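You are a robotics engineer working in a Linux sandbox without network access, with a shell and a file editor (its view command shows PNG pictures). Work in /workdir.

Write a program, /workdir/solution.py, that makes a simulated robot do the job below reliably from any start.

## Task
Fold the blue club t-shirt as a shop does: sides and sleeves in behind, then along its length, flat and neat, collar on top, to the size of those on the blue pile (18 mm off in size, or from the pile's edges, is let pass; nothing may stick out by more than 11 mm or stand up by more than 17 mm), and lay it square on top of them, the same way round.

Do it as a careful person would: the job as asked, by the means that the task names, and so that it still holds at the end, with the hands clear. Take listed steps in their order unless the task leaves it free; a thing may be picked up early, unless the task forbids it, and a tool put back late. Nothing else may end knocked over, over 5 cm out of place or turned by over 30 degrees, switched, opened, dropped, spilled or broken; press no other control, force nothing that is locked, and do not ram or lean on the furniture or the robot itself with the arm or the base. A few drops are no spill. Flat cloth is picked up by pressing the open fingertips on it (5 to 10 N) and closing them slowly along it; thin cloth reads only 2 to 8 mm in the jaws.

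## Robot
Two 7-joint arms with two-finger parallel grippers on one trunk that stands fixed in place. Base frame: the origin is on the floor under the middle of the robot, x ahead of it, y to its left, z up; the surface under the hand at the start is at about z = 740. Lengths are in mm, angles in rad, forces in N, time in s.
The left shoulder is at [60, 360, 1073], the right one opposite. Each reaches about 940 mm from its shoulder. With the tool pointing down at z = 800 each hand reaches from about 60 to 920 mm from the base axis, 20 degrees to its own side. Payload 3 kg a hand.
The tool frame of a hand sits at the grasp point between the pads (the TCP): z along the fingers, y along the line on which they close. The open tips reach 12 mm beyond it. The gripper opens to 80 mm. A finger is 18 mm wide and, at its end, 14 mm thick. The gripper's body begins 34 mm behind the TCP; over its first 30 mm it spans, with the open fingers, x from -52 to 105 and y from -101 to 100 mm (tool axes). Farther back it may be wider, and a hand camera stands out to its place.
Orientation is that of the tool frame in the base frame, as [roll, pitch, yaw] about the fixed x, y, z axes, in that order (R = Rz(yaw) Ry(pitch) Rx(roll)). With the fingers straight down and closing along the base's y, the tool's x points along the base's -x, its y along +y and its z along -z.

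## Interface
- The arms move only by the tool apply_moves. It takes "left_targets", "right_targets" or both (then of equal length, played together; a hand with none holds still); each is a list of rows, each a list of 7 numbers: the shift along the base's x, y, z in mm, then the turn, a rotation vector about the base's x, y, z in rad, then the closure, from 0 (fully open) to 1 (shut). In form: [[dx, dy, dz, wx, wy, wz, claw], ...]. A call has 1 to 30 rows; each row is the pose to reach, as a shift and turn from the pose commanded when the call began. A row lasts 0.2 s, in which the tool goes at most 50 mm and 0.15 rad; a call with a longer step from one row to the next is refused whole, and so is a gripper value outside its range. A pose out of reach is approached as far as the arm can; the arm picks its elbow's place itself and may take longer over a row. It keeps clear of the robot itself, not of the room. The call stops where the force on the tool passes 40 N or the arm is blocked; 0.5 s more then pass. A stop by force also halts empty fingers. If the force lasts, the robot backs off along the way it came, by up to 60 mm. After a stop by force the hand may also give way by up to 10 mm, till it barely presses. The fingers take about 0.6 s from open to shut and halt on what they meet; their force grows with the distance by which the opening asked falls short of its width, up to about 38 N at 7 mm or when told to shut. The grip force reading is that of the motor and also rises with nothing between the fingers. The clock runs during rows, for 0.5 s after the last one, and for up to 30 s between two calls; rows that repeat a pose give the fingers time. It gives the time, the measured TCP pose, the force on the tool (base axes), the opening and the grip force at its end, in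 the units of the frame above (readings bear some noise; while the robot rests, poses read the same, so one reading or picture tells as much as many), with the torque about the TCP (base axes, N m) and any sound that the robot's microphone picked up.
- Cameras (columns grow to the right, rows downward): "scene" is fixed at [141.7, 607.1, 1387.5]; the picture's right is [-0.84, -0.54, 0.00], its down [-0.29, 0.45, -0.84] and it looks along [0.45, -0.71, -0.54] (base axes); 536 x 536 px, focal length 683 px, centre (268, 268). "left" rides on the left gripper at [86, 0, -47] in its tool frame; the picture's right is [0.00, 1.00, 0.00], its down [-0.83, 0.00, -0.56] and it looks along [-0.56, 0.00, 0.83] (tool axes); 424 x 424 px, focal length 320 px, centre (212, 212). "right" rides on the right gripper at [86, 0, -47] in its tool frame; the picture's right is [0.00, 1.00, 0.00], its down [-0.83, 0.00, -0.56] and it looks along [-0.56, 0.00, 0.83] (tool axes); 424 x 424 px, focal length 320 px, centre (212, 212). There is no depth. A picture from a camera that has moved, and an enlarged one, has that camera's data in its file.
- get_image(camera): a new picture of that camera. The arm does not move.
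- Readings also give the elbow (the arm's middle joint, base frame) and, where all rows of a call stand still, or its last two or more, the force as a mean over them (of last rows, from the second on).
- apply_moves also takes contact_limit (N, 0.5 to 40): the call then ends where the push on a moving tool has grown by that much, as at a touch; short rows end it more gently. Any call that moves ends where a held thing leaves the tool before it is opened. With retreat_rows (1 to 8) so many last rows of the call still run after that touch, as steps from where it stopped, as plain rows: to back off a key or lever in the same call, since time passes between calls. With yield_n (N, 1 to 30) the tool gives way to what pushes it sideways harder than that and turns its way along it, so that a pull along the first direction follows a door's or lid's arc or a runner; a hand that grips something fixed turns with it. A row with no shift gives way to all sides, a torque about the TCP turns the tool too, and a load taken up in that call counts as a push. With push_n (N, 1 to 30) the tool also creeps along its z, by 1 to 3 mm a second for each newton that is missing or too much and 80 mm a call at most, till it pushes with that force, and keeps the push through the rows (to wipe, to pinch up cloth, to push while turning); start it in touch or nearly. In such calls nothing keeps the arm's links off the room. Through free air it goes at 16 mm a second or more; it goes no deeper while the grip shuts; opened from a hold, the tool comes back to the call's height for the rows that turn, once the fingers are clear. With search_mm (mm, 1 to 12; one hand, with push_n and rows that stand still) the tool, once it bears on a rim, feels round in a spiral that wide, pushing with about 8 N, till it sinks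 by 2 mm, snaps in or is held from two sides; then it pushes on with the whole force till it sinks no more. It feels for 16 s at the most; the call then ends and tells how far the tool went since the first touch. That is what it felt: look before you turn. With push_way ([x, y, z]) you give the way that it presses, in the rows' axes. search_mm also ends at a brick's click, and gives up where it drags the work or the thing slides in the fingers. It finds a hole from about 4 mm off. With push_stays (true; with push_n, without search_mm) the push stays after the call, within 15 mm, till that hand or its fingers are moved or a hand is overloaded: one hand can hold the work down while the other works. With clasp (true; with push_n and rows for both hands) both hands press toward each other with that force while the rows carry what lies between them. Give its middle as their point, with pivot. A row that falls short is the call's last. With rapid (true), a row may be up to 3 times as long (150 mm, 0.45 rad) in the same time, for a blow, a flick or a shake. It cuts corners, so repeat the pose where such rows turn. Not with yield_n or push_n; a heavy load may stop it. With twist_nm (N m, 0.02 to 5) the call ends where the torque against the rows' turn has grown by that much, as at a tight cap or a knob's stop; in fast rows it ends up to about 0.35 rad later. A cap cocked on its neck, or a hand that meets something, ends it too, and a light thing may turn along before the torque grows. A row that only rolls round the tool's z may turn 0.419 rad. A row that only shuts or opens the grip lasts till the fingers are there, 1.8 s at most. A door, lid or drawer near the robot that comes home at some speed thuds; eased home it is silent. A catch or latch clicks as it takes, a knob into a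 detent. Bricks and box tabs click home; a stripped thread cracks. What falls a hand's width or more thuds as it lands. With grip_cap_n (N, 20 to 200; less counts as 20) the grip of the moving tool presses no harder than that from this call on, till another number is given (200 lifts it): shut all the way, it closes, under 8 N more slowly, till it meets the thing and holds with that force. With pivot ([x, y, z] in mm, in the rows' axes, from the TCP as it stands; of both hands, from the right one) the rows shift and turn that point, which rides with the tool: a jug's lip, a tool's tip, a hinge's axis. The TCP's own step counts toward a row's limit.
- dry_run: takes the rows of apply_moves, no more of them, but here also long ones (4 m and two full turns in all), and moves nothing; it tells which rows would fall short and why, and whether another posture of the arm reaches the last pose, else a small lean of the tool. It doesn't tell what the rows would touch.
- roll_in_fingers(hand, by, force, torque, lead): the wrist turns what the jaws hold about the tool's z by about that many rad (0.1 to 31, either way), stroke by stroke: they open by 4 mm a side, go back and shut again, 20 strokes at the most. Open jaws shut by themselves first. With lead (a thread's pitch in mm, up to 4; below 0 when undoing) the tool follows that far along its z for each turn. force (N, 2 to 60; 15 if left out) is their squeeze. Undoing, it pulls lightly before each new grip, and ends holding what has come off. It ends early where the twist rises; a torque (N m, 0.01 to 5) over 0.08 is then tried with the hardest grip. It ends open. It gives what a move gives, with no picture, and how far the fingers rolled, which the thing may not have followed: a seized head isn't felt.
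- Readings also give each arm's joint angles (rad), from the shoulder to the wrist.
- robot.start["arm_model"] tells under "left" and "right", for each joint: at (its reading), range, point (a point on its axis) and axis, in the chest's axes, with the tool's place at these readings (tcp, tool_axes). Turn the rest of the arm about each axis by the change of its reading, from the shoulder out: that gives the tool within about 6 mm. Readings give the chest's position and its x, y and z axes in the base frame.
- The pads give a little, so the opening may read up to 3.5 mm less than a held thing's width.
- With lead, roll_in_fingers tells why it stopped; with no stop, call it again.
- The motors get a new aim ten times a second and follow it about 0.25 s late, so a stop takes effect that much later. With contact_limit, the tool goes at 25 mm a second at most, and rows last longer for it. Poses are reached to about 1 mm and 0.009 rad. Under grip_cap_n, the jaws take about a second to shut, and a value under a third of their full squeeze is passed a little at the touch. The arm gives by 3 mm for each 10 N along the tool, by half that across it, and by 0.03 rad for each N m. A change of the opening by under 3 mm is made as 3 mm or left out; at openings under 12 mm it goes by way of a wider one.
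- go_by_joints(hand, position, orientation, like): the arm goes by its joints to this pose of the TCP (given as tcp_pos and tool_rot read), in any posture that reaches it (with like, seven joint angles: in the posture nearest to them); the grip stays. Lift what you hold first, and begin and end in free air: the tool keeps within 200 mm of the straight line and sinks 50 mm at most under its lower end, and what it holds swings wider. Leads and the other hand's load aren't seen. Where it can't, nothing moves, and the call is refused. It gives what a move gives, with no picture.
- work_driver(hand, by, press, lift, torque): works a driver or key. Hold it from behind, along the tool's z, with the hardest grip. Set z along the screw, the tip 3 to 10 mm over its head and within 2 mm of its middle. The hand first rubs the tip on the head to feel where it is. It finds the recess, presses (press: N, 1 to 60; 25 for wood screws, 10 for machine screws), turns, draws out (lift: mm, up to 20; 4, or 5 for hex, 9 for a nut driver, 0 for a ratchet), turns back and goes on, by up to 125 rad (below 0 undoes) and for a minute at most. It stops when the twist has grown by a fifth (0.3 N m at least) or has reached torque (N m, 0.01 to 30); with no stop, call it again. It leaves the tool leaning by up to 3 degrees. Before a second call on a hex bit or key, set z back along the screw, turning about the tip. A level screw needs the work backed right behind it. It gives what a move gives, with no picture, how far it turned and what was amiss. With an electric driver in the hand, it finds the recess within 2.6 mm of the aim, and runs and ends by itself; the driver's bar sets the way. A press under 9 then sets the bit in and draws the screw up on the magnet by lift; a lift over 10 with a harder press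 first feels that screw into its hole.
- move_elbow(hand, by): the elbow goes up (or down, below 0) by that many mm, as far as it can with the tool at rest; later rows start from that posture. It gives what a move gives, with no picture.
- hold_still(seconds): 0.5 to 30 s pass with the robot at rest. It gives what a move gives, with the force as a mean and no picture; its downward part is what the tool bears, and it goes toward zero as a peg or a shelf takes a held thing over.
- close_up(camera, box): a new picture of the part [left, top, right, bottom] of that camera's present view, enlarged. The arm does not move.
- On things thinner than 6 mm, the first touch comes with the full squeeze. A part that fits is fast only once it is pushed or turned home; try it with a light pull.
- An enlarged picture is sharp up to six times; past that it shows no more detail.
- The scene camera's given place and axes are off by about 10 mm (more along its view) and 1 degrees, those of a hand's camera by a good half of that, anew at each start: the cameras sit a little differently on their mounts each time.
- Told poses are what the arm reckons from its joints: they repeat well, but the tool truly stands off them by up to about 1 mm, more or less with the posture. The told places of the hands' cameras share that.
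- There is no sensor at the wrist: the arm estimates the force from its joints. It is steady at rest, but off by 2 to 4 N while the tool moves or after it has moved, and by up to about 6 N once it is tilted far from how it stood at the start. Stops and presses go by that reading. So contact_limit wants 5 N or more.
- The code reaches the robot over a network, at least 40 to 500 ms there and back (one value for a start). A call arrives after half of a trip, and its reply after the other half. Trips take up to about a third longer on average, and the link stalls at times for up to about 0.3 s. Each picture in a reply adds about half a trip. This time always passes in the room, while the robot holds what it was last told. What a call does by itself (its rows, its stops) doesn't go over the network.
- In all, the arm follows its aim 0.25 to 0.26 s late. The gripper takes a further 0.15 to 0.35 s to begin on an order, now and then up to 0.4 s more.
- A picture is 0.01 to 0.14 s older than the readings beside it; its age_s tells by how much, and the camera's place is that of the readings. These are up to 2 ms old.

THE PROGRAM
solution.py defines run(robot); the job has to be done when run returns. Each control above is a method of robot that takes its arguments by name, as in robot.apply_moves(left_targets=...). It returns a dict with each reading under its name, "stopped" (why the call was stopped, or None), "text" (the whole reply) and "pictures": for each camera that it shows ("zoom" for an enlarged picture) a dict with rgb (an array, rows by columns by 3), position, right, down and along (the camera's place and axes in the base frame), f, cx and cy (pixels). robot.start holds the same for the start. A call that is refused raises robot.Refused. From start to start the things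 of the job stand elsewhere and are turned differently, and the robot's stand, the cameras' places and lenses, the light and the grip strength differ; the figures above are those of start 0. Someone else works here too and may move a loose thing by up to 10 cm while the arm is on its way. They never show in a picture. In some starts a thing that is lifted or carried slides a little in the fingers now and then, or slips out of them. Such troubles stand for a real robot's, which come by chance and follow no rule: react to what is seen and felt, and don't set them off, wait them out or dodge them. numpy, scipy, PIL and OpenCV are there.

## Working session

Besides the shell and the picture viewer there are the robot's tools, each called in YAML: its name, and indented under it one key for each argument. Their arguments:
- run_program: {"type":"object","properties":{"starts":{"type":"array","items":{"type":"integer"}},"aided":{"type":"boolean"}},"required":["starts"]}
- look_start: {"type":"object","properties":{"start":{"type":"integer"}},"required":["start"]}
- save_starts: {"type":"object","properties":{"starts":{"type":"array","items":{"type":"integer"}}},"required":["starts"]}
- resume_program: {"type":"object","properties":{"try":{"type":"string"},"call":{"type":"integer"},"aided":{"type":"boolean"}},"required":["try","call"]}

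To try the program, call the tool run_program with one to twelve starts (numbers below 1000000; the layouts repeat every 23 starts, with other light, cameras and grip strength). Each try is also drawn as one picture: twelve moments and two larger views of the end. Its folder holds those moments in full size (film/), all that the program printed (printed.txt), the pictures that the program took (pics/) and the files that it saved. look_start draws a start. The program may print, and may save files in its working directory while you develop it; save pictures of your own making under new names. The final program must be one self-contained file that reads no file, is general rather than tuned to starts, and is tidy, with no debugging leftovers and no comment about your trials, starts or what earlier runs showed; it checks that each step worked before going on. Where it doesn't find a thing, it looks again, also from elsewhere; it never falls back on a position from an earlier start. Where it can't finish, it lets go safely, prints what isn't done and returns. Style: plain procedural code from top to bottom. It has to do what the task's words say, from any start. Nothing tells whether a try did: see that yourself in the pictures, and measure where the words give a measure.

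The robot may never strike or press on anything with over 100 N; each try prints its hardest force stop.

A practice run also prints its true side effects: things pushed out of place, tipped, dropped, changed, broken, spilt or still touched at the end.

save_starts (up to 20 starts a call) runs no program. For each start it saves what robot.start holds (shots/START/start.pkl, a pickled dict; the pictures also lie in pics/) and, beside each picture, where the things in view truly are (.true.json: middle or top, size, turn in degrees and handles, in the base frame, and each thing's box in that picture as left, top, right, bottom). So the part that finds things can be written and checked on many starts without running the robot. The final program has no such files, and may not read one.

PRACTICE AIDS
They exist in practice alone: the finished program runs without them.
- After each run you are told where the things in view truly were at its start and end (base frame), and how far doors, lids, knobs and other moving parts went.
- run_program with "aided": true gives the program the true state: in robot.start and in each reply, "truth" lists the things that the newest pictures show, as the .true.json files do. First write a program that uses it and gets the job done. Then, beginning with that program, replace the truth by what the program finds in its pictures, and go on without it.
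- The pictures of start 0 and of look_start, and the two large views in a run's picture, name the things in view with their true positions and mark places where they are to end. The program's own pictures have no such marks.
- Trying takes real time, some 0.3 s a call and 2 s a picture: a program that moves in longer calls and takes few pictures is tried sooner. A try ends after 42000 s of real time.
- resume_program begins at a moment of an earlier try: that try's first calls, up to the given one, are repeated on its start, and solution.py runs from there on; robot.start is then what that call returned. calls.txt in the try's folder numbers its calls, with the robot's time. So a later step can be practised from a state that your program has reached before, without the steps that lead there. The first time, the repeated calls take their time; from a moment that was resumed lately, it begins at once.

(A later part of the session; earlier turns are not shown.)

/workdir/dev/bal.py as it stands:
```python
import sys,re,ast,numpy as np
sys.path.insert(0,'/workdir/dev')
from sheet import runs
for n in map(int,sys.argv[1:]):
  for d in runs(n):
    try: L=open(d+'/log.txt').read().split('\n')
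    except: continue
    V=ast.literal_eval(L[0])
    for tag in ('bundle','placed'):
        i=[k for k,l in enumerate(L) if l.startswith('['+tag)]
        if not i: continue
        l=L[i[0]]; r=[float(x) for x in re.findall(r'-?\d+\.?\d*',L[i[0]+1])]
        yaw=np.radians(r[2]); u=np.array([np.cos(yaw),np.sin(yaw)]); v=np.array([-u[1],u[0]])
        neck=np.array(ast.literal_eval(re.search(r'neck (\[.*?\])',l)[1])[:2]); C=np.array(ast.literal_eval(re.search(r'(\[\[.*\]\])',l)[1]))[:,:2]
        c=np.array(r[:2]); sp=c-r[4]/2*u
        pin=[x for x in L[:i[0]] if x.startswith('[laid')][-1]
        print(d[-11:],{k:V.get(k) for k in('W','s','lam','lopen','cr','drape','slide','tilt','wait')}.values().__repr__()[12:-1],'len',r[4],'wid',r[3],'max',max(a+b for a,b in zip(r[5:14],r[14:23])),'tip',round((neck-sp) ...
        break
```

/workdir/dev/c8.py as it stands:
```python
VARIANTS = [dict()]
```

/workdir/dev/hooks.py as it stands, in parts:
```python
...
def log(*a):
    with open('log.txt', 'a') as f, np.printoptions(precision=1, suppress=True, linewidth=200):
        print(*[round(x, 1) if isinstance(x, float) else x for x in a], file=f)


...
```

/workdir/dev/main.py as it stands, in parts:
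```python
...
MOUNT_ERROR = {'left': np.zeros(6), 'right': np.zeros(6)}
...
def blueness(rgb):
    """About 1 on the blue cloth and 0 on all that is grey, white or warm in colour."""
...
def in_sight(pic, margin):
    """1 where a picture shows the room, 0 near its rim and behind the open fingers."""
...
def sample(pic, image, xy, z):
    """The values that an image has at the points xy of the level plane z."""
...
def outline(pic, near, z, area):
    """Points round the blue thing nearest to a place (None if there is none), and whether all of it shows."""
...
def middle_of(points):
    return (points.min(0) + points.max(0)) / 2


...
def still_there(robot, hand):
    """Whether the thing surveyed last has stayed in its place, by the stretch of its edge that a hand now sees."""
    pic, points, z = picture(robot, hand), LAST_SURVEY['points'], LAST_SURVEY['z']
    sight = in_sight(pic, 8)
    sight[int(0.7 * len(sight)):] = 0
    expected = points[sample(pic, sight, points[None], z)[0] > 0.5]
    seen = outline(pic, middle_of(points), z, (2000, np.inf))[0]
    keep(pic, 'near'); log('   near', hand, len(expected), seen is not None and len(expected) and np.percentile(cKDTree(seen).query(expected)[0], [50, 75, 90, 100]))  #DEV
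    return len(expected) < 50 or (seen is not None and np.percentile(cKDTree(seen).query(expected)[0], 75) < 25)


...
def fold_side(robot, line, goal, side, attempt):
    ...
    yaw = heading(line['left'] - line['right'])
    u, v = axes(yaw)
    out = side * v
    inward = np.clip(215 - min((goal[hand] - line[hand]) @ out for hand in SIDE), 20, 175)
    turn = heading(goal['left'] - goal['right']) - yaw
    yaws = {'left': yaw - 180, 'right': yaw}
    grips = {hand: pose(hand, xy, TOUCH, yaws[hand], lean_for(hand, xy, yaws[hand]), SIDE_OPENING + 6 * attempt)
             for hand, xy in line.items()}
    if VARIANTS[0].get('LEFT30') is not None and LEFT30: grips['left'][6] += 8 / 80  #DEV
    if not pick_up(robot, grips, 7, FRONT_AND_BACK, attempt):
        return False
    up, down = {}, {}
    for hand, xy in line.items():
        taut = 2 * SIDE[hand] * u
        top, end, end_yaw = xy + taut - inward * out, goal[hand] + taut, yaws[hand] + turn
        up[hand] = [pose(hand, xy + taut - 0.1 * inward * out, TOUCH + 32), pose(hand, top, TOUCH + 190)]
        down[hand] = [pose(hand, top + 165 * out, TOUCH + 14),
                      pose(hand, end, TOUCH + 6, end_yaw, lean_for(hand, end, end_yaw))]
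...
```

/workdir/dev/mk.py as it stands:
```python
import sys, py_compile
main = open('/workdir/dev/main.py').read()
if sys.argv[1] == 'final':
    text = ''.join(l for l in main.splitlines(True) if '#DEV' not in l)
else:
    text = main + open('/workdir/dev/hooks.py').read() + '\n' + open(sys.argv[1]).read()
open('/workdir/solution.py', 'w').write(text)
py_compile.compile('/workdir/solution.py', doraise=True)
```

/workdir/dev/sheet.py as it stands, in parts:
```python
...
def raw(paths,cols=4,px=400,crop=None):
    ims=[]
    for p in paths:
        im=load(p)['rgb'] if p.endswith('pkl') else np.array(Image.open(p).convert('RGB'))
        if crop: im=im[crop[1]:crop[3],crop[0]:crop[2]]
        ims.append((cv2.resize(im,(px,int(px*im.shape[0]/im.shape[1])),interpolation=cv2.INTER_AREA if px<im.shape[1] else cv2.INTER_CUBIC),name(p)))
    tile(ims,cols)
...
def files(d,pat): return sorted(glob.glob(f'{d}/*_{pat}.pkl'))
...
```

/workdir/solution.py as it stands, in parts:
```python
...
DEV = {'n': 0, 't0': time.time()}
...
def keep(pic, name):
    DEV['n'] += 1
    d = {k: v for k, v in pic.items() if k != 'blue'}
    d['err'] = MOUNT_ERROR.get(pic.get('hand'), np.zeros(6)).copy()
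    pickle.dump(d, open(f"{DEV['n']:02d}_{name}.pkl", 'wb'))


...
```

```bash
cd /workdir/dev; cat > sm.py <<'E'
import re,glob,sys
for n in sys.argv[1:]:
  for d in sorted(glob.glob(f'/workdir/runs/{n}_start*')):
    L=open(d+'/log.txt').read().split('\n')
    t=lambda l:[round(float(a)+0.04*float(b),1) for a,b in re.findall(r'w([\d.]+)/([\d.]+)',l)]
    st=[l.split() for l in L if l.startswith('   strip')][0]; st=re.findall(r'-?[\d.]+',' '.join(st))
    e=[l for l in L if l.startswith('   edges')]
    print(d[-3:],L[0],*[t(l) for l in L if l.startswith('[pinched]')],'cz',[re.search(r' c \[-?\d+, -?\d+, (\d+)',l).group(1) for l in L if l.startswith('[top]') and ' c [' in l],'strip',st[3],'edges',e and e[0].split()[1:5],'top',[re.search(r'top ([\d.]+)',l).group(1) for l in L if l.startswith('[placed]') and 'top' in l],[l[:40] for l in L if ('!!' in l and 'asked' not in l) or 'thin' in l])
E
python sm.py 024; python hmap.py 024 splaced placed 781; python bal.py 024 | cut -c1-12,68-200
```

```text
412 {'LEFT30': False} [4.6, 4.5] [5.2, 4.0] [8.1, 8.0] cz ['828', '829'] strip 195.5 edges ['-2.9', '14.7', '11.1', '16.9'] top ['812.0'] []
413 {'LEFT30': True} [4.5, 4.5] [4.8, 4.4] [7.3, 6.8] cz ['827', '828'] strip 196.6 edges ['-7.2', '16.3', '14.5', '4.9'] top ['816.0'] []
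414 {'LEFT30': False} [4.9, 4.8] [4.8, 5.1] [7.4, 7.4] cz ['829', '826'] strip 196.9 edges ['-9.3', '10.0', '9.0', '8.8'] top ['810.0'] []
415 {'LEFT30': True} [4.8, 4.4] [4.7, 4.4] [7.6, 9.0] cz ['828', '826'] strip 195.2 edges ['-7.5', '10.5', '11.6', '4.7'] top ['814.0'] []
416 {'LEFT30': False} [5.1, 4.3] [4.6, 2.9] [4.9, 4.8] [7.8, 8.3] cz ['831', '830'] strip 203.8 edges ['-12.0', '9.5', '14.6', '11.2'] top ['814.0'] []
417 {'LEFT30': True} [4.8, 5.2] [5.0, 4.7] [7.4, 8.1] cz ['828', '828'] strip 196.9 edges ['-7.1', '9.7', '5.7', '7.1'] top ['812.0'] []
418 {'LEFT30': True} [5.6, 4.8] [5.0, 5.1] [8.3, 7.0] cz ['834', '826'] strip 191.3 edges ['-6.8', '11.8', '3.2', '6.5'] top ['814.0'] ['!! moved?', '!! moved?']
419 {'LEFT30': False} [4.5, 4.2] [4.3, 4.5] [7.4, 7.5] cz ['829', '828'] strip 197.3 edges ['-2.1', '15.2', '8.4', '6.1'] top ['813.0'] []
420 {'LEFT30': False} [5.0, 4.6] [4.2, 5.0] [7.3, 7.3] cz ['831', '828'] strip 197.8 edges ['-5.2', '10.4', '13.0', '6.4'] top ['810.0'] []
421 {'LEFT30': False} [4.6, 5.0] [4.3, 5.0] [7.5, 7.4] cz ['829', '826'] strip 195.0 edges ['-1.7', '15.0', '3.9', '9.7'] top ['814.0'] []
422 {'LEFT30': False} [5.7, 4.3] [4.7, 4.3] [7.7, 7.2] cz ['831', '829'] strip 195.4 edges ['-6.7', '10.5', '7.4', '6.9'] top ['812.0'] []
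423 {'LEFT30': False} [4.5, 4.9] [4.2, 5.0] [8.8, 7.3] cz ['829', '827'] strip 194.0 edges ['-7.1', '13.4', '4.7', '7.1'] top ['814.0'] []
start412 [10. 14. 17. 21. 24. 25.]
start413 [12. 18. 21. 25. 28. 30.]
start414 [16. 21. 23. 25. 26. 28.]
start415 [12. 19. 22. 25. 26. 27.]
start416 [ 8. 14. 18. 20. 23. 25.]
start417 [14. 18. 22. 24. 26. 27.]
start418 [10.    14.    16.    20.    23.    24.035]
start419 [13. 17. 21. 24. 27. 27.]
start420 [13. 19. 22. 24. 26. 27.]
start421 [10. 17. 21. 25. 26. 27.]
start422 [11. 17. 19. 21. 24. 26.]
start423 [13.    19.    22.    26.    28.    40.395]
24_start412 len 253.2 wid 214.8 max 227.0 tip 242 hem [239. 256.] b 6 v neck/hem -23 [ 76. -43.] ['7.2', '6.5']
24_start413 len 250.2 wid 209.0 max 216.0 tip 248 hem [234. 245.] b -9 v neck/hem -21 [ 45. -48.] ['6.5', '6.0']
24_start414 len 251.8 wid 213.1 max 220.0 tip 248 hem [244. 226.] b -13 v neck/hem 0 [ 38. -34.] ['6.5', '6.5']
24_start415 len 249.7 wid 204.7 max 206.0 tip 247 hem [237. 227.] b -15 v neck/hem 4 [ 26. -20.] ['6.5', '5.8']
24_start416 len 252.6 wid 211.1 max 214.0 tip 255 hem [230. 227.] b -26 v neck/hem 2 [ 43. -34.] ['7.1', '7.4']
24_start417 len 254.2 wid 202.9 max 207.0 tip 251 hem [239. 236.] b -13 v neck/hem 0 [ 37. -15.] ['6.2', '7.2']
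24_start418 len 246.6 wid 201.7 max 207.0 tip 245 hem [233. 244.] b -7 v neck/hem -7 [ 34. -41.] ['7.7', '6.0']
24_start419 len 250.5 wid 208.8 max 219.0 tip 244 hem [254. 246.] b 6 v neck/hem -1 [ 67. -33.] ['6.3', '6.1']
24_start420 len 249.8 wid 208.9 max 215.0 tip 246 hem [244. 245.] b -1 v neck/hem -3 [ 44. -32.] ['6.3', '5.9']
24_start421 len 249.4 wid 206.1 max 210.0 tip 240 hem [249. 244.] b 6 v neck/hem -1 [ 65. -30.] ['3.9', '6.3']
24_start422 len 252.6 wid 202.8 max 208.0 tip 247 hem [238. 237.] b -10 v neck/hem 2 [ 44. -27.] ['6.9', '6.6']
24_start423 len 253.3 wid 201.6 max 204.0 tip 250 hem [229. 249.] b -11 v neck/hem -1 [ 55. -42.] ['8.2', '6.2']
```

View /tmp/m.png

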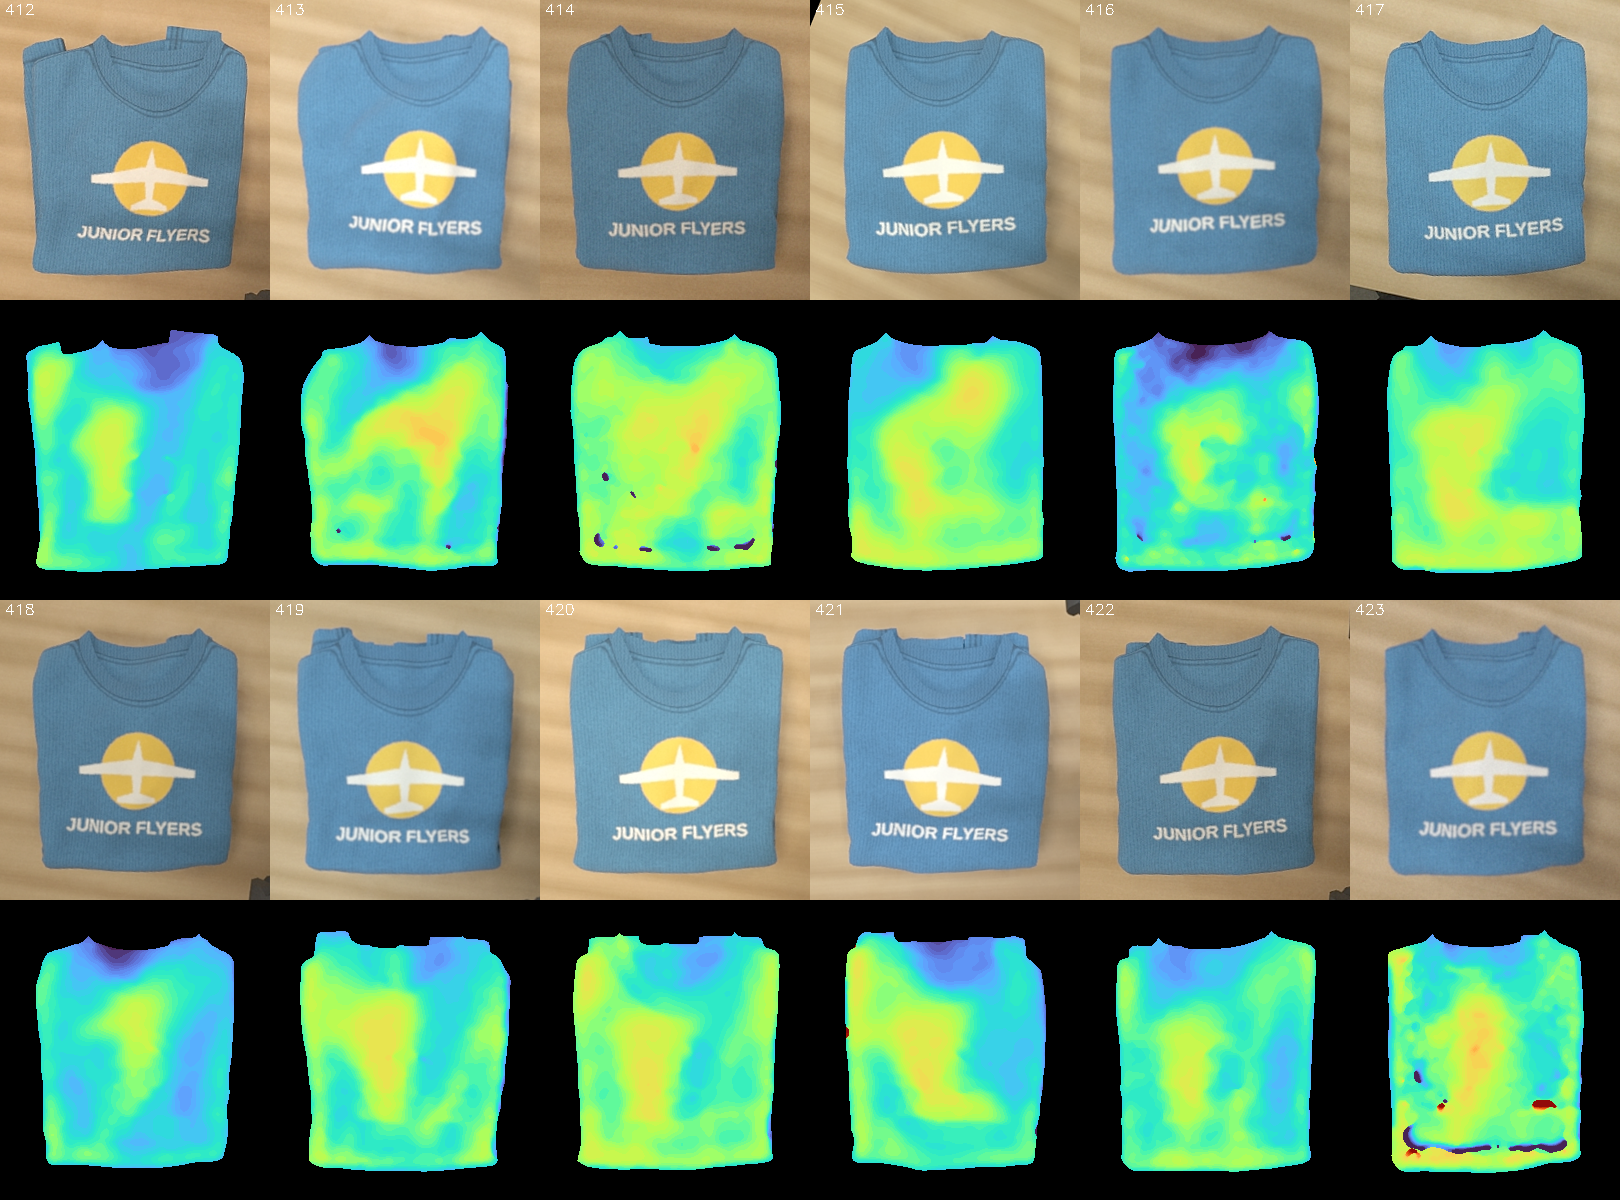

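```bash
cd /workdir/runs; cut -c1-240 024_start418/log.txt | head -22; ls 024_start418 | head -16; echo; sed -n '/^\[strip/,/^   edges/p' 024_start412/log.txt | grep -v -E 'pile|shoved|down|wanted' | cut -c1-250; echo;  sed -n '/^\[strip/,/^   edges/p' 024_start413/log.txt | grep -E 'pinched|hang|laid|strip \[' | cut -c1-250; cd ../dev; python - <<'E'
from sheet import *
d='/workdir/runs/024_start418'
ims=files(d,'near')[:4]+[files('/workdir/runs/024_start412','shirt')[-1],files('/workdir/runs/024_start412','hangS')[0],files('/workdir/runs/024_start413','shirt')[-1],files('/workdir/runs/024_start413','hangS')[0]]
raw(ims,4,424)
E
```

```text
{'LEFT30': True}
[start] t=0.0 real=0  top 749.0 c [557, 49, 742] neck [778, 14, 742] [[329, 269, 742], [272, -91, 743], [639, -242, 743], [725, 300, 743]]
calibrate right [-0.1 -0.2  0.  -0.8  0.3  0.1]
[pile] t=26.6 real=59  top 749.0 c [557, 49, 742] neck [778, 14, 742] [[329, 269, 742], [272, -91, 743], [639, -242, 743], [725, 300, 743]]
pile [ 525.2 -417.5] 4.7 201.4 231.5 [([525, -415, 771], 5.0), ([537, -408, 750], 2.0)]
calibrate left [-1.   0.1 -0.  -0.7  0.7  1.3]
spread [298.1  88.9] -8.6 498.6
   near left 324 [197.6 226.5 243.3 263.5]
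!! moved?
spread [297.9  89.1] -8.6 498.6
   near left 319 [197.4 229.8 247.5 260.8]
!! moved?
spread [298.2  89. ] -8.6 498.5
   near left 325 [0.7 0.7 0.7 2.1]
   near right 379 [4.3 4.5 5.1 6. ]
[pinched] t=109.9 real=668 L[759, 113, 755, -189] w5.3/6.7 Fz6.8 R[327, 182, 755, -9] w4.3/13.1 Fz6.5 top 766.0 c [558, 60, 743] neck [781, 33, 742] [[325, 248, 742], [273, -62, 742], [637, -221, 742], [728, 278, 742]]
[top] t=113.5 real=830 L[735, -48, 945, -189] w5.0/4.8 Fz-0.8 R[299, 19, 944, -9] w4.1/12.7 Fz-2.0 top 950.0 c [542, -41, 834] neck [765, -57, 857] [[291, 31, 866], [274, -62, 742], [638, -219, 742], [673, -29, 777]]
[laid] t=117.9 real=980 L[737, 287, 762, -174] w5.0/5.1 Fz2.4 R[299, 237, 762, 7] w4.3/12.9 Fz-0.5 top 769.0 c [559, 156, 745] neck [777, 215, 742] [[294, 194, 742], [314, -12, 742], [707, -67, 742], [682, 136, 743]]
[released] t=120.9 real=1056 L[737, 288, 874, -173] w22.1/0.0 Fz0.6 R[299, 237, 874, 7] w22.1/0.0 Fz-0.3 top 759.0 c [557, 156, 744] neck [773, 217, 742] [[295, 191, 742], [313, -12, 742], [707, -67, 742], [681, 136, 743]]
half [295.6 162.5] 6.2 176.2 -84.1 [94. 97. 96. 96. 96. 95. 95. 95. 94. 97. 99. 97.]
   near left 318 [3.6 4.  4.5 4.9]
   near right 342 [1.5 4.  4.  5. ]
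01_shirt.pkl
02_pile.pkl
03_pile.pkl
04_shirt.pkl
05_near.pkl
06_shirt.pkl
07_near.pkl
08_shirt.pkl
09_near.pkl
10_near.pkl
11_shirt.pkl
12_near.pkl
13_near.pkl
14_shirt.pkl
15_pile.pkl
16_near.pkl

[strip] t=143.6 real=1660  top 763.0 c [566, 171, 747] neck [786, 182, 742] [[309, 179, 742], [315, 106, 742], [679, 245, 745], [696, 129, 741]]
   strip [552.7 171.5] 6.4 195.5 489.1 L [ 98.  97.  98.  99. 100.  98.  96.  96.  97.] R [103. 102.  99.  98.  98.  98.  97.  95.  96.]
   near right 239 [3.  4.  4.1 5. ]
[strip] t=192.5 real=1841  top 763.0 c [566, 171, 747] neck [786, 182, 742] [[309, 179, 742], [315, 106, 742], [679, 245, 745], [696, 129, 741]]
   strip [552.3 171.5] 6.5 195.6 488.8 L [ 97.  97.  98. 100. 100.  98.  96.  95.  97.] R [102. 100.  99.  99.  98.  98.  97.  96.  96.]
   near left 375 [ 8.   9.   9.1 12. ]
   near right 380 [ 2.1  9.  12.  13.3]
[pinched] t=218.2 real=2248 L[552, 213, 758, -84] w7.8/8.0 Fz8.7 R[562, 131, 759, 96] w7.0/25.4 Fz9.4 top 769.0 c [562, 170, 747] neck [762, 174, 742] [[330, 186, 742], [334, 104, 742], [658, 243, 746], [673, 128, 741]]
[hang] t=227.8 real=2614  top 1064.0 c [801, -101, 947] neck [818, -130, 841] [[786, -52, 810], [807, -147, 804], [808, -49, 916], [779, -86, 895]]
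[laid] t=232.8 real=2845 L[535, -101, 813, -81] w7.2/6.6 Fz2.1 R[549, -186, 813, 100] w6.5/23.5 Fz1.8 top 821.0 c [629, -132, 794] neck [746, -145, 790] [[744, -46, 800], [773, -162, 788], [658, -78, 798], [670, -99, 786]]
[released] t=236.1 real=2980 L[535, -100, 925, -81] w30.2/0.0 Fz-1.5 R[548, -187, 925, 100] w30.5/0.0 Fz-0.1 top 819.0 c [628, -132, 794] neck [746, -145, 790] [[744, -46, 800], [773, -162, 788], [658, -78, 798], [670, -99, 786]]
[pressed] t=246.2 real=3161 L[599, -52, 919, -80] w20.2/0.1 Fz-0.4 R[626, -211, 920, 99] w20.5/0.0 Fz-0.6 top 812.0 c [628, -132, 793] neck [744, -145, 790] [[743, -46, 800], [773, -162, 788], [657, -78, 798], [670, -98, 786]]
[placed] t=257.4 real=3187  top 812.0 c [628, -132, 793] neck [744, -145, 790] [[743, -46, 800], [773, -162, 788], [657, -78, 798], [670, -98, 786]]
   placed [ 639.9 -133.8] 6.5 214.8 253.2 L [104. 102. 102. 104. 106. 108. 112. 113. 115.] R [ 92.  99. 102. 104. 108. 110. 111. 113. 112.]
   edges -2.9 14.7 11.1 16.9 [([633, -126, 771], 9.0), ([644, -123, 750], 10.0)]

   strip [551.1 175.4] 7.6 196.6 489.2 L [100.  99. 100. 100. 100.  97.  96.  96.  96.] R [103. 102. 101.  99.  99.  98.  96.  97.  93.]
   strip [551.5 175.5] 7.6 196.6 489.8 L [100. 100. 100. 100. 100.  97.  96.  96.  96.] R [103. 103. 101. 100.  98.  98.  96.  97.  93.]
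   !! stopped in row 2 (right hand): the force on the tool changed by as much as was asked; the commanded pose now lies on the row's line, as far along as the tool got [] [[550.0, 218.0, 757.0, -82.0, 2.0, -17.0], [562.0, 134.0, 757.0, 98.0, -2.0, 17
[pinched] t=211.9 real=2082 L[552, 218, 758, -83] w6.6/17.6 Fz8.3 R[562, 134, 759, 98] w6.1/17.0 Fz7.0 top 772.0 c [566, 175, 747] neck [766, 192, 742] [[333, 185, 742], [339, 107, 741], [652, 247, 745], [677, 130, 741]]
[hang] t=221.4 real=2493  top 1067.0 c [718, -110, 950] neck [736, -120, 838] [[705, -73, 819], [715, -134, 810], [734, -74, 912], [699, -122, 891]]
[laid] t=226.4 real=2728 L[449, -97, 813, -85] w6.5/16.5 Fz0.5 R[458, -183, 812, 96] w6.0/17.4 Fz2.3 top 825.0 c [538, -127, 795] neck [660, -125, 794] [[646, -60, 789], [673, -150, 793], [575, -85, 798], [590, -133, 786]]
```

View /tmp/m.png

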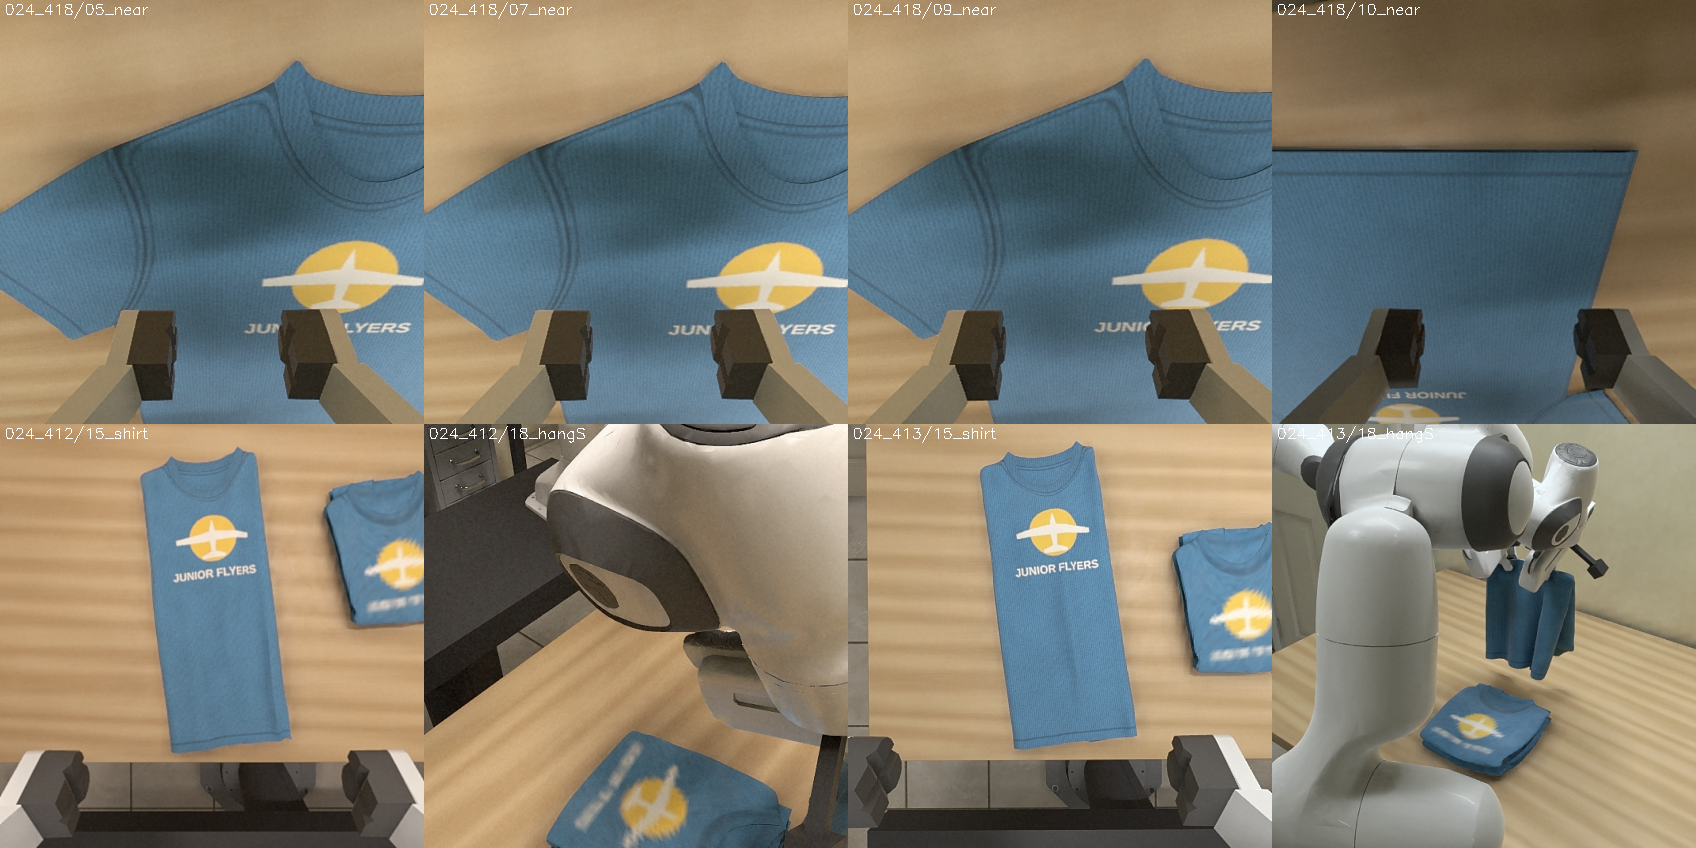

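```bash
cd /workdir/dev; python - <<'E'
s=open('main.py').read()
def rep(a,b):
    global s
    assert s.count(a)==1,(a,s.count(a)); s=s.replace(a,b)
rep("""    seen = outline(pic, middle_of(points), z, (2000, np.inf))[0]
    keep(pic, 'near'); log('   near', hand, len(expected), seen is not None and len(expected) and np.percentile(cKDTree(seen).query(expected)[0], [50, 75, 90, 100]))  #DEV
    return len(expected) < 50 or (seen is not None and np.percentile(cKDTree(seen).query(expected)[0], 75) < 25)
""","""    if len(expected) < 50:
        return True
    seen = outline(pic, expected.mean(0), z, (2000, np.inf))[0]
    keep(pic, 'near'); log('   near', hand, len(expected), seen is not None and np.percentile(cKDTree(seen).query(expected)[0], [50, 75, 90, 100]))  #DEV
    return seen is not None and np.percentile(cKDTree(seen).query(expected)[0], 75) < 25
""")
rep("    if VARIANTS[0].get('LEFT30') is not None and LEFT30: grips['left'][6] += 8 / 80  #DEV\n","")
open('main.py','w').write(s)
E
python mk.py c8.py; cat > nt.py <<'E'
import sys,glob,pickle,numpy as np,importlib.util
from scipy.spatial import cKDTree
spec=importlib.util.spec_from_file_location('sol','/workdir/solution.py'); S=importlib.util.module_from_spec(spec); spec.loader.exec_module(S)
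def load(f):
    p=pickle.load(open(f,'rb')); S.MOUNT_ERROR[p['hand']]=p['err']; p['blue']=S.blueness(p['rgb']); return p
res=[]
for d in sorted(glob.glob('/workdir/runs/02[124]_start*')):
    last=None; hang=False
    for f in sorted(glob.glob(d+'/*.pkl')):
        k=f.split('_')[-1][:-4]
        if k=='hangS': hang=True
        if k in('shirt','pile'): last=(f,k,hang)
        if k=='near':
            p=load(last[0]); z=744 if last[1]=='shirt' else 793 if last[2] else 772
            t=(z-p['position'][2])/p['along'][2]; at=(p['position']+t*p['along'])[:2]
            pts=S.outline(p,at,z,S.SHIRT_AREA if last[1]=='shirt' else S.FOLDED_AREA)[0]
            q=load(f); sight=S.in_sight(q,8); sight[int(0.7*len(sight)):]=0
            ex=pts[S.sample(q,sight,pts[None],z)[0]>0.5]
            out=[]
            for near in (S.middle_of(pts),ex.mean(0)):
                seen=S.outline(q,near,z,(2000,np.inf))[0]; out.append(round(np.percentile(cKDTree(seen).query(ex)[0],75),1))
            res.append((out[1],out[0],len(ex),f[14:]))
print(len(res)); print(*sorted(res)[-6:],sep='\n'); print(*sorted(res,key=lambda r:r[1])[-3:],sep='\n'); print(min(r[2] for r in res))
E
python nt.py
```

```text
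307
(np.float64(18.6), np.float64(18.5), 379, '024_start420/17_near.pkl')
(np.float64(18.8), np.float64(18.5), 366, '022_start411/21_near.pkl')
(np.float64(18.9), np.float64(19.0), 379, '024_start421/15_near.pkl')
(np.float64(19.7), np.float64(19.5), 382, '021_start318/17_near.pkl')
(np.float64(21.0), np.float64(21.0), 384, '022_start408/16_near.pkl')
(np.float64(21.7), np.float64(21.7), 390, '022_start400/17_near.pkl')
(np.float64(21.7), np.float64(21.7), 390, '022_start400/17_near.pkl')
(np.float64(2.5), np.float64(221.9), 320, '024_start418/05_near.pkl')
(np.float64(2.3), np.float64(226.5), 318, '024_start418/07_near.pkl')
209
```

```bash
cd /workdir/dev; grep -h '   near' ../runs/02[124]_start*/log.txt | tr -d '[]' | awk '{print $5}' | sort -n | tail -8 | xargs; sed -i 's/query(expected)\[0\], 75) < 25$/query(expected)[0], 75) < 30/' main.py; python mk.py final; awk 'length>120' ../solution.py; grep -n 'DEV\|log(\|show(\|keep(' ../solution.py; python -m pyflakes ../solution.py 2>&1 | head; cat ../solution.py | sed -n '1,60p;335,640p'
```

```text
14. 14. 14.4 16.5 17.2 17.7 226.5 229.8
190:    tint = np.log(rgb[..., 2] / rgb[..., 0])
python3.13: No module named pyflakes
"""Fold a spread t-shirt as a shop does and lay it on the pile.

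Both hands fold the two sides in behind. The right hand slides the pile to where both hands reach it, they fold
the shirt along its length onto it, and the right hand slides the pile back to its place.

A hand's pose is seven numbers: x, y, z, the yaw of the jaws in degrees, the way the fingers lean
(a level vector, in degrees) and the closure. On a shirt, u runs from the hem to the collar and v to the left of u.
"""
import cv2
import numpy as np
from scipy.interpolate import CubicHermiteSpline
from scipy.optimize import least_squares
from scipy.spatial import cKDTree
from scipy.spatial.transform import Rotation as Rot

# The robot
SIDE = {'left': 1, 'right': -1}
SHOULDER = {'left': np.array([60.0, 360.0]), 'right': np.array([60.0, -360.0])}
SHOULDER_Z = 1073.0
REACH = 825.0                   # level distance from a shoulder up to which a hand holds the shirt up
DOWN = Rot.from_matrix(np.diag([-1.0, 1.0, -1.0]))
CAMERA_AT = np.array([86.0, 0.0, -47.0])
CAMERA_TILT = 34.0

# The work place
TABLE = 740.0
PILE_TOP = TABLE + 41
TOUCH = TABLE + 15              # height of the TCP when the tips press on one layer of cloth
LOOK_AHEAD = (540.0, 30.0)      # where the search for the shirt begins
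LOOK_RIGHT = (620.0, -450.0)    # and that for the pile
STRIP_Y, STRIP_YAW = 140.0, 7.0  # where the shirt is to lie once its sides are in
STATION_Y = -130.0              # where the pile takes the shirt

# The shirts
SHIRT_AREA = (75000, 300000)
FOLDED_AREA = (25000, 90000)
TAPER = 4.5                     # degrees by which a side of a folded shirt flares toward the collar
SPRING = 10.0                   # a fold comes out this much wider than the lines that are pinched
CREASE_AHEAD = 4.5              # the crease lies this far from the middle toward the collar
SPINE_INSET = 24.0              # the pinched crease is set down this far inside the pile's edge

# Pinching: the opening to begin with, and the least thickness that the jaws must then hold
SIDE_OPENING, CREASE_OPENING = 38.0, 54.0
ONE_PLY, FRONT_AND_BACK, BODY_AND_SIDE = 2.5, 3.7, 6.0
PAD_GIVE = 0.04                 # mm for each N of grip
ATTEMPTS = 4

POSE = {}
READING = {}
LAST_SURVEY = {}
MOUNT_ERROR = {'left': np.zeros(6), 'right': np.zeros(6)}


class Trouble(Exception):
    """A step did not work and could not be made good."""


# ---------------------------------------------------------------- geometry

def axes(yaw):
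def edge(points, origin, yaw, start, end):
    """Distance from the origin and outward heading of the straight edge that lies toward a heading."""
    stations = np.arange(start, end, 4.0)
    reach = profile(points, origin, yaw, stations)
    i, j = np.triu_indices(len(stations), len(stations) // 3)
    slope = np.median((reach[j] - reach[i]) / (stations[j] - stations[i]))
    return np.median(reach - slope * stations), yaw - np.degrees(np.arctan(slope))


def spread_pose(points):
    """Middle of the hem, heading and length of the spread shirt."""
    hem = points.mean(0)
    stations = np.arange(-300, 300, 10.0)
    yaw = min(np.arange(-90, 90, 2.0), key=lambda a: np.minimum(
        np.abs(profile(points, hem, a + 90, stations) - profile(points, hem, a - 90, -stations)), 40).sum())
    for _ in range(2):
        hem = spot(hem, yaw, -edge(points, hem, yaw + 180, -140, 140)[0], 0)
        left, left_yaw = edge(points, hem, yaw + 90, -240, -20)
        right, right_yaw = edge(points, hem, yaw - 90, 20, 240)
        hem = spot(hem, yaw, 0, (left - right) / 2)
        yaw = (left_yaw + right_yaw) / 2
    return hem, yaw, ((points - hem) @ axes(yaw)[0]).max()


def box_pose(points, yaw):
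    """Middle, heading, width and length of a folded piece whose heading is roughly known."""
    middle = middle_of(points)
    for _ in range(3):
        along = (points - middle) @ axes(yaw)[0]
        middle = spot(middle, yaw, (along.max() + along.min()) / 2, 0)
        span = 0.35 * np.ptp(along)
        left, left_yaw = edge(points, middle, yaw + 90, -span, span)
        right, right_yaw = edge(points, middle, yaw - 90, -span, span)
        middle = spot(middle, yaw, 0, (left - right) / 2)
        yaw = (left_yaw + right_yaw) / 2
    return middle, yaw, left + right, np.ptp(along)


# ---------------------------------------------------------------- holding cloth

def thinnest_grip():
    return min(READING[hand + '_gripper_width'] + PAD_GIVE * READING[hand + '_gripper_force'] for hand in SIDE)


def release(robot, opening):
    """Open both hands where they are and lift them off the cloth."""
    move(robot, {hand: [pose(hand, opening=opening), pose(hand, z=POSE[hand][2] + 3, opening=opening)]
                 for hand in SIDE})
    move_both(robot, [raised(POSE, 40), raised(POSE, 110)], 36)


def pick_up(robot, poses, force, least, attempt):
    """Pinch the cloth with both hands and lift it a little; tell whether both hold at least so much of it.

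    The last attempt makes do with any hold.
    """
    least = least if attempt + 1 < ATTEMPTS else ONE_PLY
    if not meet(robot, raised(poses, 110)):
        raise Trouble('the hands could not reach the shirt')
    if not (all(still_there(robot, hand) for hand in SIDE) and move_both(robot, [raised(poses, 20)])):
        move_both(robot, [raised(poses, 110)])
        return False
    move_both(robot, [raised(poses, 2)], 10, contact_limit=6)
    pinch = {hand: [pose(hand)] * 3 + [pose(hand, opening=0)] for hand in SIDE}
    shut = move(robot, pinch, push_n=force, push_way=[0, 0, -1])
    if shut and thinnest_grip() > least:
        if move_both(robot, [{hand: pose(hand, z=TOUCH + 24) for hand in SIDE}], 30) and thinnest_grip() > 0.85 * least:
            return True
        move_both(robot, [{hand: pose(hand, z=TOUCH + 6) for hand in SIDE}], 20)
    release(robot, 80 * (1 - poses['left'][6]))
    return False


# ---------------------------------------------------------------- folding the sides

def lean_for(hand, xy, yaw):
    """A lean along the fingers' width that brings a far place within reach."""
    out = xy - SHOULDER[hand]
    way = axes(yaw)[0]
    return way * np.sign(way @ out) * np.clip(0.35 * (np.linalg.norm(out) - 775), 0, 18)


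def fold_side(robot, line, goal, side, attempt):
    """Lift the shirt by a fold line, let the side hang, and lay the line down at the goal with the side behind.

    Tells whether the cloth could be picked up.
    """
    yaw = heading(line['left'] - line['right'])
    u, v = axes(yaw)
    out = side * v
    inward = np.clip(215 - min((goal[hand] - line[hand]) @ out for hand in SIDE), 20, 175)
    turn = heading(goal['left'] - goal['right']) - yaw
    yaws = {'left': yaw - 180, 'right': yaw}
    grips = {hand: pose(hand, xy, TOUCH, yaws[hand], lean_for(hand, xy, yaws[hand]), SIDE_OPENING + 6 * attempt)
             for hand, xy in line.items()}
    if not pick_up(robot, grips, 7, FRONT_AND_BACK, attempt):
        return False
    up, down = {}, {}
    for hand, xy in line.items():
        taut = 2 * SIDE[hand] * u
        top, end, end_yaw = xy + taut - inward * out, goal[hand] + taut, yaws[hand] + turn
        up[hand] = [pose(hand, xy + taut - 0.1 * inward * out, TOUCH + 32), pose(hand, top, TOUCH + 190)]
        down[hand] = [pose(hand, top + 165 * out, TOUCH + 14),
                      pose(hand, end, TOUCH + 6, end_yaw, lean_for(hand, end, end_yaw))]
    move(robot, up, 30)
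    move(robot, down, 25)
    release(robot, 22)
    return True


def fold_left(robot, near, width):
    """Fold the left side behind, drawing the shirt to where it leaves room for the pile; tell hem, heading, length."""
    for attempt in range(ATTEMPTS):
        hem, yaw, length = spread_pose(survey(robot, 'left', near, TABLE + 2, 600, SHIRT_AREA, 'shirt'))
        marks = {'left': (length - 47, width / 2 - 2), 'right': (14, width / 2)}
        line = {hand: spot(hem, yaw, *mark) for hand, mark in marks.items()}
        for y in np.arange(STRIP_Y, STRIP_Y + 400, 5):
            goal_hem = np.array([np.clip(hem[0], 280, 310), y])
            goal = {hand: spot(goal_hem, STRIP_YAW, *mark) for hand, mark in marks.items()}
            if all(d[1] > max(40, 1.2 * abs(d[0])) for d in (goal[hand] - line[hand] for hand in SIDE)):
                break
        if fold_side(robot, line, goal, 1, attempt):
            return goal_hem, STRIP_YAW, length
    raise Trouble('the left side could not be picked up')


def fold_right(robot, hem, yaw, length, width):
    """Fold the right side behind, at the given width from the left edge; tell middle and heading."""
    for attempt in range(ATTEMPTS):
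        points = survey(robot, 'left', spot(hem, yaw, length / 2, -80), TABLE + 6, 560, SHIRT_AREA, 'shirt')
        yaw = edge(points, hem, yaw + 90, -length + 60, -10)[1] - 90
        hem = spot(hem, yaw, -edge(points, hem, yaw + 180, -90, 90)[0], 0)
        hem = spot(hem, yaw, 0, edge(points, hem, yaw + 90, -length + 60, -10)[0] - width / 2)
        if ((points - hem) @ axes(yaw)[1]).max() > width / 2 + 30:
            raise Trouble('the left side did not go in behind')
        line = {'left': spot(hem, yaw, length - 47, 2 - width / 2), 'right': spot(hem, yaw, 14, 2 - width / 2)}
        if fold_side(robot, line, {hand: spot(xy, yaw, 0, -3) for hand, xy in line.items()}, -1, attempt):
            return spot(hem, yaw, length / 2, 0), yaw
    raise Trouble('the right side could not be picked up')


def find_strip(robot, near, yaw, width):
    """Middle, heading, width and length of the shirt with both its sides folded in."""
    points = survey(robot, 'left', near, TABLE + 8, 540, SHIRT_AREA, 'shirt')
    strip = box_pose(points, yaw)
    if np.ptp(points @ axes(strip[1])[1]) > width + 45:
        raise Trouble('the right side did not go in behind')
    return strip


# ---------------------------------------------------------------- moving the pile

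def find_pile(robot, near, yaw, top=PILE_TOP - 9):
    """Middle, heading, width and length of the pile."""
    pile = box_pose(survey(robot, 'right', near, top, 450, FOLDED_AREA, 'pile'), yaw)
    return pile


def runway(yaw):
    """The direction in which the pile slides to the left: square to its left side, by which it is pushed back."""
    return axes(yaw + TAPER)[1]


def shove(robot, pile, goal, goal_yaw):
    """Steer the pile sideways along a smooth curve, the open fingers of the right hand low against a side of it.

    From the left the hand leans back, to keep clear of a shirt on top. From the right it leans a little forward and
    pushes the first bit higher up, to keep clear of what stands beside the pile. Tells roughly where the pile got to.
    """
    middle, yaw, wide, _ = pile
    span = np.linalg.norm(goal - middle)
    side = -np.sign((goal - middle) @ runway(yaw))
    lean, tips, clear, first, low = (28, 7, 30, 16, 16) if side > 0 else (-7, 14, 11, 26, 17)
    curve = CubicHermiteSpline([0, span], [middle, goal], [-side * runway(a) for a in (yaw, goal_yaw)])
    off_middle = -side * np.clip(210 * (goal_yaw - yaw) / span, -25, 25)

    def at(gone, gap, height):
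        facing = heading(-side * curve(gone, 1)) - 90 - TAPER
        jaws = facing + side * (90 + TAPER)
        xy = spot(curve(gone), facing, off_middle, side * (wide / 2 + tips + gap))
        return pose('right', xy, TABLE + height, jaws, -lean * axes(jaws)[0], 80)

    park(robot, 'left')
    if not (travel(robot, 'right', at(0, clear, 160)) and still_there(robot, 'right')):
        return middle, yaw
    if move(robot, {'right': [at(0, clear, 70)]}):
        move(robot, {'right': [at(0, clear, first + 10)]}, 10, contact_limit=10)
        if POSE['right'][2] < TABLE + first + 13:
            move(robot, {'right': [at(0, clear, first)]}, 2.6, contact_limit=10)
    if POSE['right'][2] < TABLE + first + 3:
        nudge = min(26, span)
        way = [at(0, 0, first), at(nudge, 0, first)]
        if first > low:
            way += [at(nudge, 5, first), at(nudge, 5, low)]
        way += [at(gone, 0, low) for gone in np.linspace(nudge, span, int(span / 20) + 2)]
        while way and move(robot, {'right': way[:4]}, 30, contact_limit=25):
            way = way[4:]
        move(robot, {'right': [pose('right', spot(POSE['right'][:2], POSE['right'][3], clear - 4, 0))]}, 30)
    move(robot, {'right': [pose('right', z=TABLE + 160)]}, 36)
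    jaws = POSE['right'][3]
    return spot(POSE['right'][:2], jaws, -wide / 2 - tips - clear, 0), jaws - side * (90 + TAPER)


def slide_pile(robot, pile, goal, goal_yaw, top):
    """Bring the pile, whose outline is at the height top, to a goal and tell where it then lies."""
    for _ in range(5):
        short = (goal - pile[0]) @ runway(pile[1])
        if abs(short) < 12:
            break
        aim = (goal, goal_yaw) if abs(short) > 120 else (pile[0] + short * runway(pile[1]), pile[1])
        pile = (*find_pile(robot, *shove(robot, pile, *aim), top)[:2], *pile[2:])
    return pile


def left_reach(middle, yaw):
    """How far the left hand has to reach out to hang the shirt over the far edge of a pile."""
    return np.linalg.norm(spot(middle, yaw, 150, 43) - SHOULDER['left'])


def station_for(pile):
    """A place and heading within reach of both hands to which an even curve brings the pile."""
    middle, yaw = pile[:2]
    for turn in range(0, 40, 2):
        way = runway(yaw + turn / 2)
        station = middle + way * (STATION_Y - middle[1]) / way[1]
        if left_reach(station, yaw + turn) < REACH:
            break
    return station, yaw + turn


# ---------------------------------------------------------------- folding onto the pile

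def back_to_back(xy, z, yaw, tilt=0.0, opening=0, apart=86):
    """Poses of both hands on a line across the shirt, leaning apart so that the grippers clear each other."""
    u, v = axes(yaw)
    return {hand: pose(hand, xy + side * apart / 2 * v, z, yaw - 90 * side, tilt * u - side * 17 * v, opening)
            for hand, side in SIDE.items()}


def part_hands(robot, yaw):
    move_both(robot, [{hand: pose(hand, spot(POSE[hand][:2], yaw, 0, side * 60)) for hand, side in SIDE.items()}])


def lay_on_pile(robot, crease, crease_yaw, length, pile):
    """Lift the strip by its crease till both halves hang, and lay them on the pile from its far edge on."""
    middle, yaw, _, long = pile
    top, drop, slide, tilt = PILE_TOP + TOUCH - TABLE, length / 2 - 18, 20, 20
    spine = spot(middle, yaw, SPINE_INSET - long / 2, 0)
    touch = spot(spine, yaw, drop + slide + 10, 0)
    move_both(robot, [back_to_back(crease, TOUCH + 35, crease_yaw),
                      back_to_back(crease, TOUCH + 0.75 * drop, crease_yaw),
                      back_to_back(crease, top + drop + 35, crease_yaw, tilt / 2)], 30)
    move_both(robot, [back_to_back(touch, top + drop + 35, yaw, tilt)], 30)
    take_readings(robot.hold_still(seconds=1.0))
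    way = [back_to_back(touch, top + drop + 15, yaw, tilt)]
    for angle in (10, 30, 50, 70):
        xy = spot(touch, yaw, -drop * np.sin(np.radians(angle)) - slide * angle / 90, 0)
        way.append(back_to_back(xy, top + 0.95 * drop * np.cos(np.radians(angle)) + 8, yaw, tilt * (1 - angle / 70)))
    end = back_to_back(spine, top + 16, yaw)
    if not move_both(robot, way + [end], 25):
        move_both(robot, [end], 25)
    release(robot, 30)
    part_hands(robot, yaw)


def fold_onto_pile(robot, strip, pile):
    """Pinch the body and both folded-in sides half way along the strip, and fold it there onto the pile."""
    for attempt in range(ATTEMPTS):
        middle, yaw, _, length = strip = find_strip(robot, *strip[:3])
        crease = spot(middle, yaw, CREASE_AHEAD, 0)
        grips = back_to_back(crease, TOUCH, yaw, opening=CREASE_OPENING + 3 * attempt, apart=84)
        if pick_up(robot, grips, 9, BODY_AND_SIDE, attempt):
            lay_on_pile(robot, crease, yaw, length, pile)
            return
        part_hands(robot, yaw)
    raise Trouble('the shirt could not be picked up by its middle')


def press_edges(robot, pile):
    """Press both side edges flat near the crease, where they spring up."""
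    middle, yaw, wide, long = pile
    presses = [{hand: pose(hand, spot(middle, yaw, inset - long / 2, side * (wide / 2 - 21)), PILE_TOP + 24,
                           yaw - 90 * side, -side * 8 * axes(yaw)[1], 20) for hand, side in SIDE.items()}
               for inset in (16, 56, 96)]
    if meet(robot, raised(presses[0], 115)):
        move_both(robot, [raised(press, height) for press in presses for height in (45, 12, 0, 0, 45)], 30)
    move_both(robot, [raised(POSE, 70)])


def overhang(robot, pile):
    """How far the shirt on top reaches beyond the edges that the bare pile had."""
    middle, yaw, wide, long = pile
    points = survey(robot, 'right', middle, PILE_TOP + 12, 400, FOLDED_AREA, 'pile')
    along, across = ((points - middle) @ np.column_stack(axes(yaw))).T
    return max(np.abs(along).max() - long / 2, (np.abs(across) - np.tan(np.radians(TAPER)) * along).max() - wide / 2)


# ---------------------------------------------------------------- the job

def do_job(robot):
    shirt = middle_of(survey(robot, 'left', LOOK_AHEAD, TABLE + 2, 600, SHIRT_AREA, 'shirt'))
    calibrate(robot, 'right', shirt)
    home = find_pile(robot, LOOK_RIGHT, 0)
    calibrate(robot, 'left', shirt)
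    width = home[2] - SPRING
```

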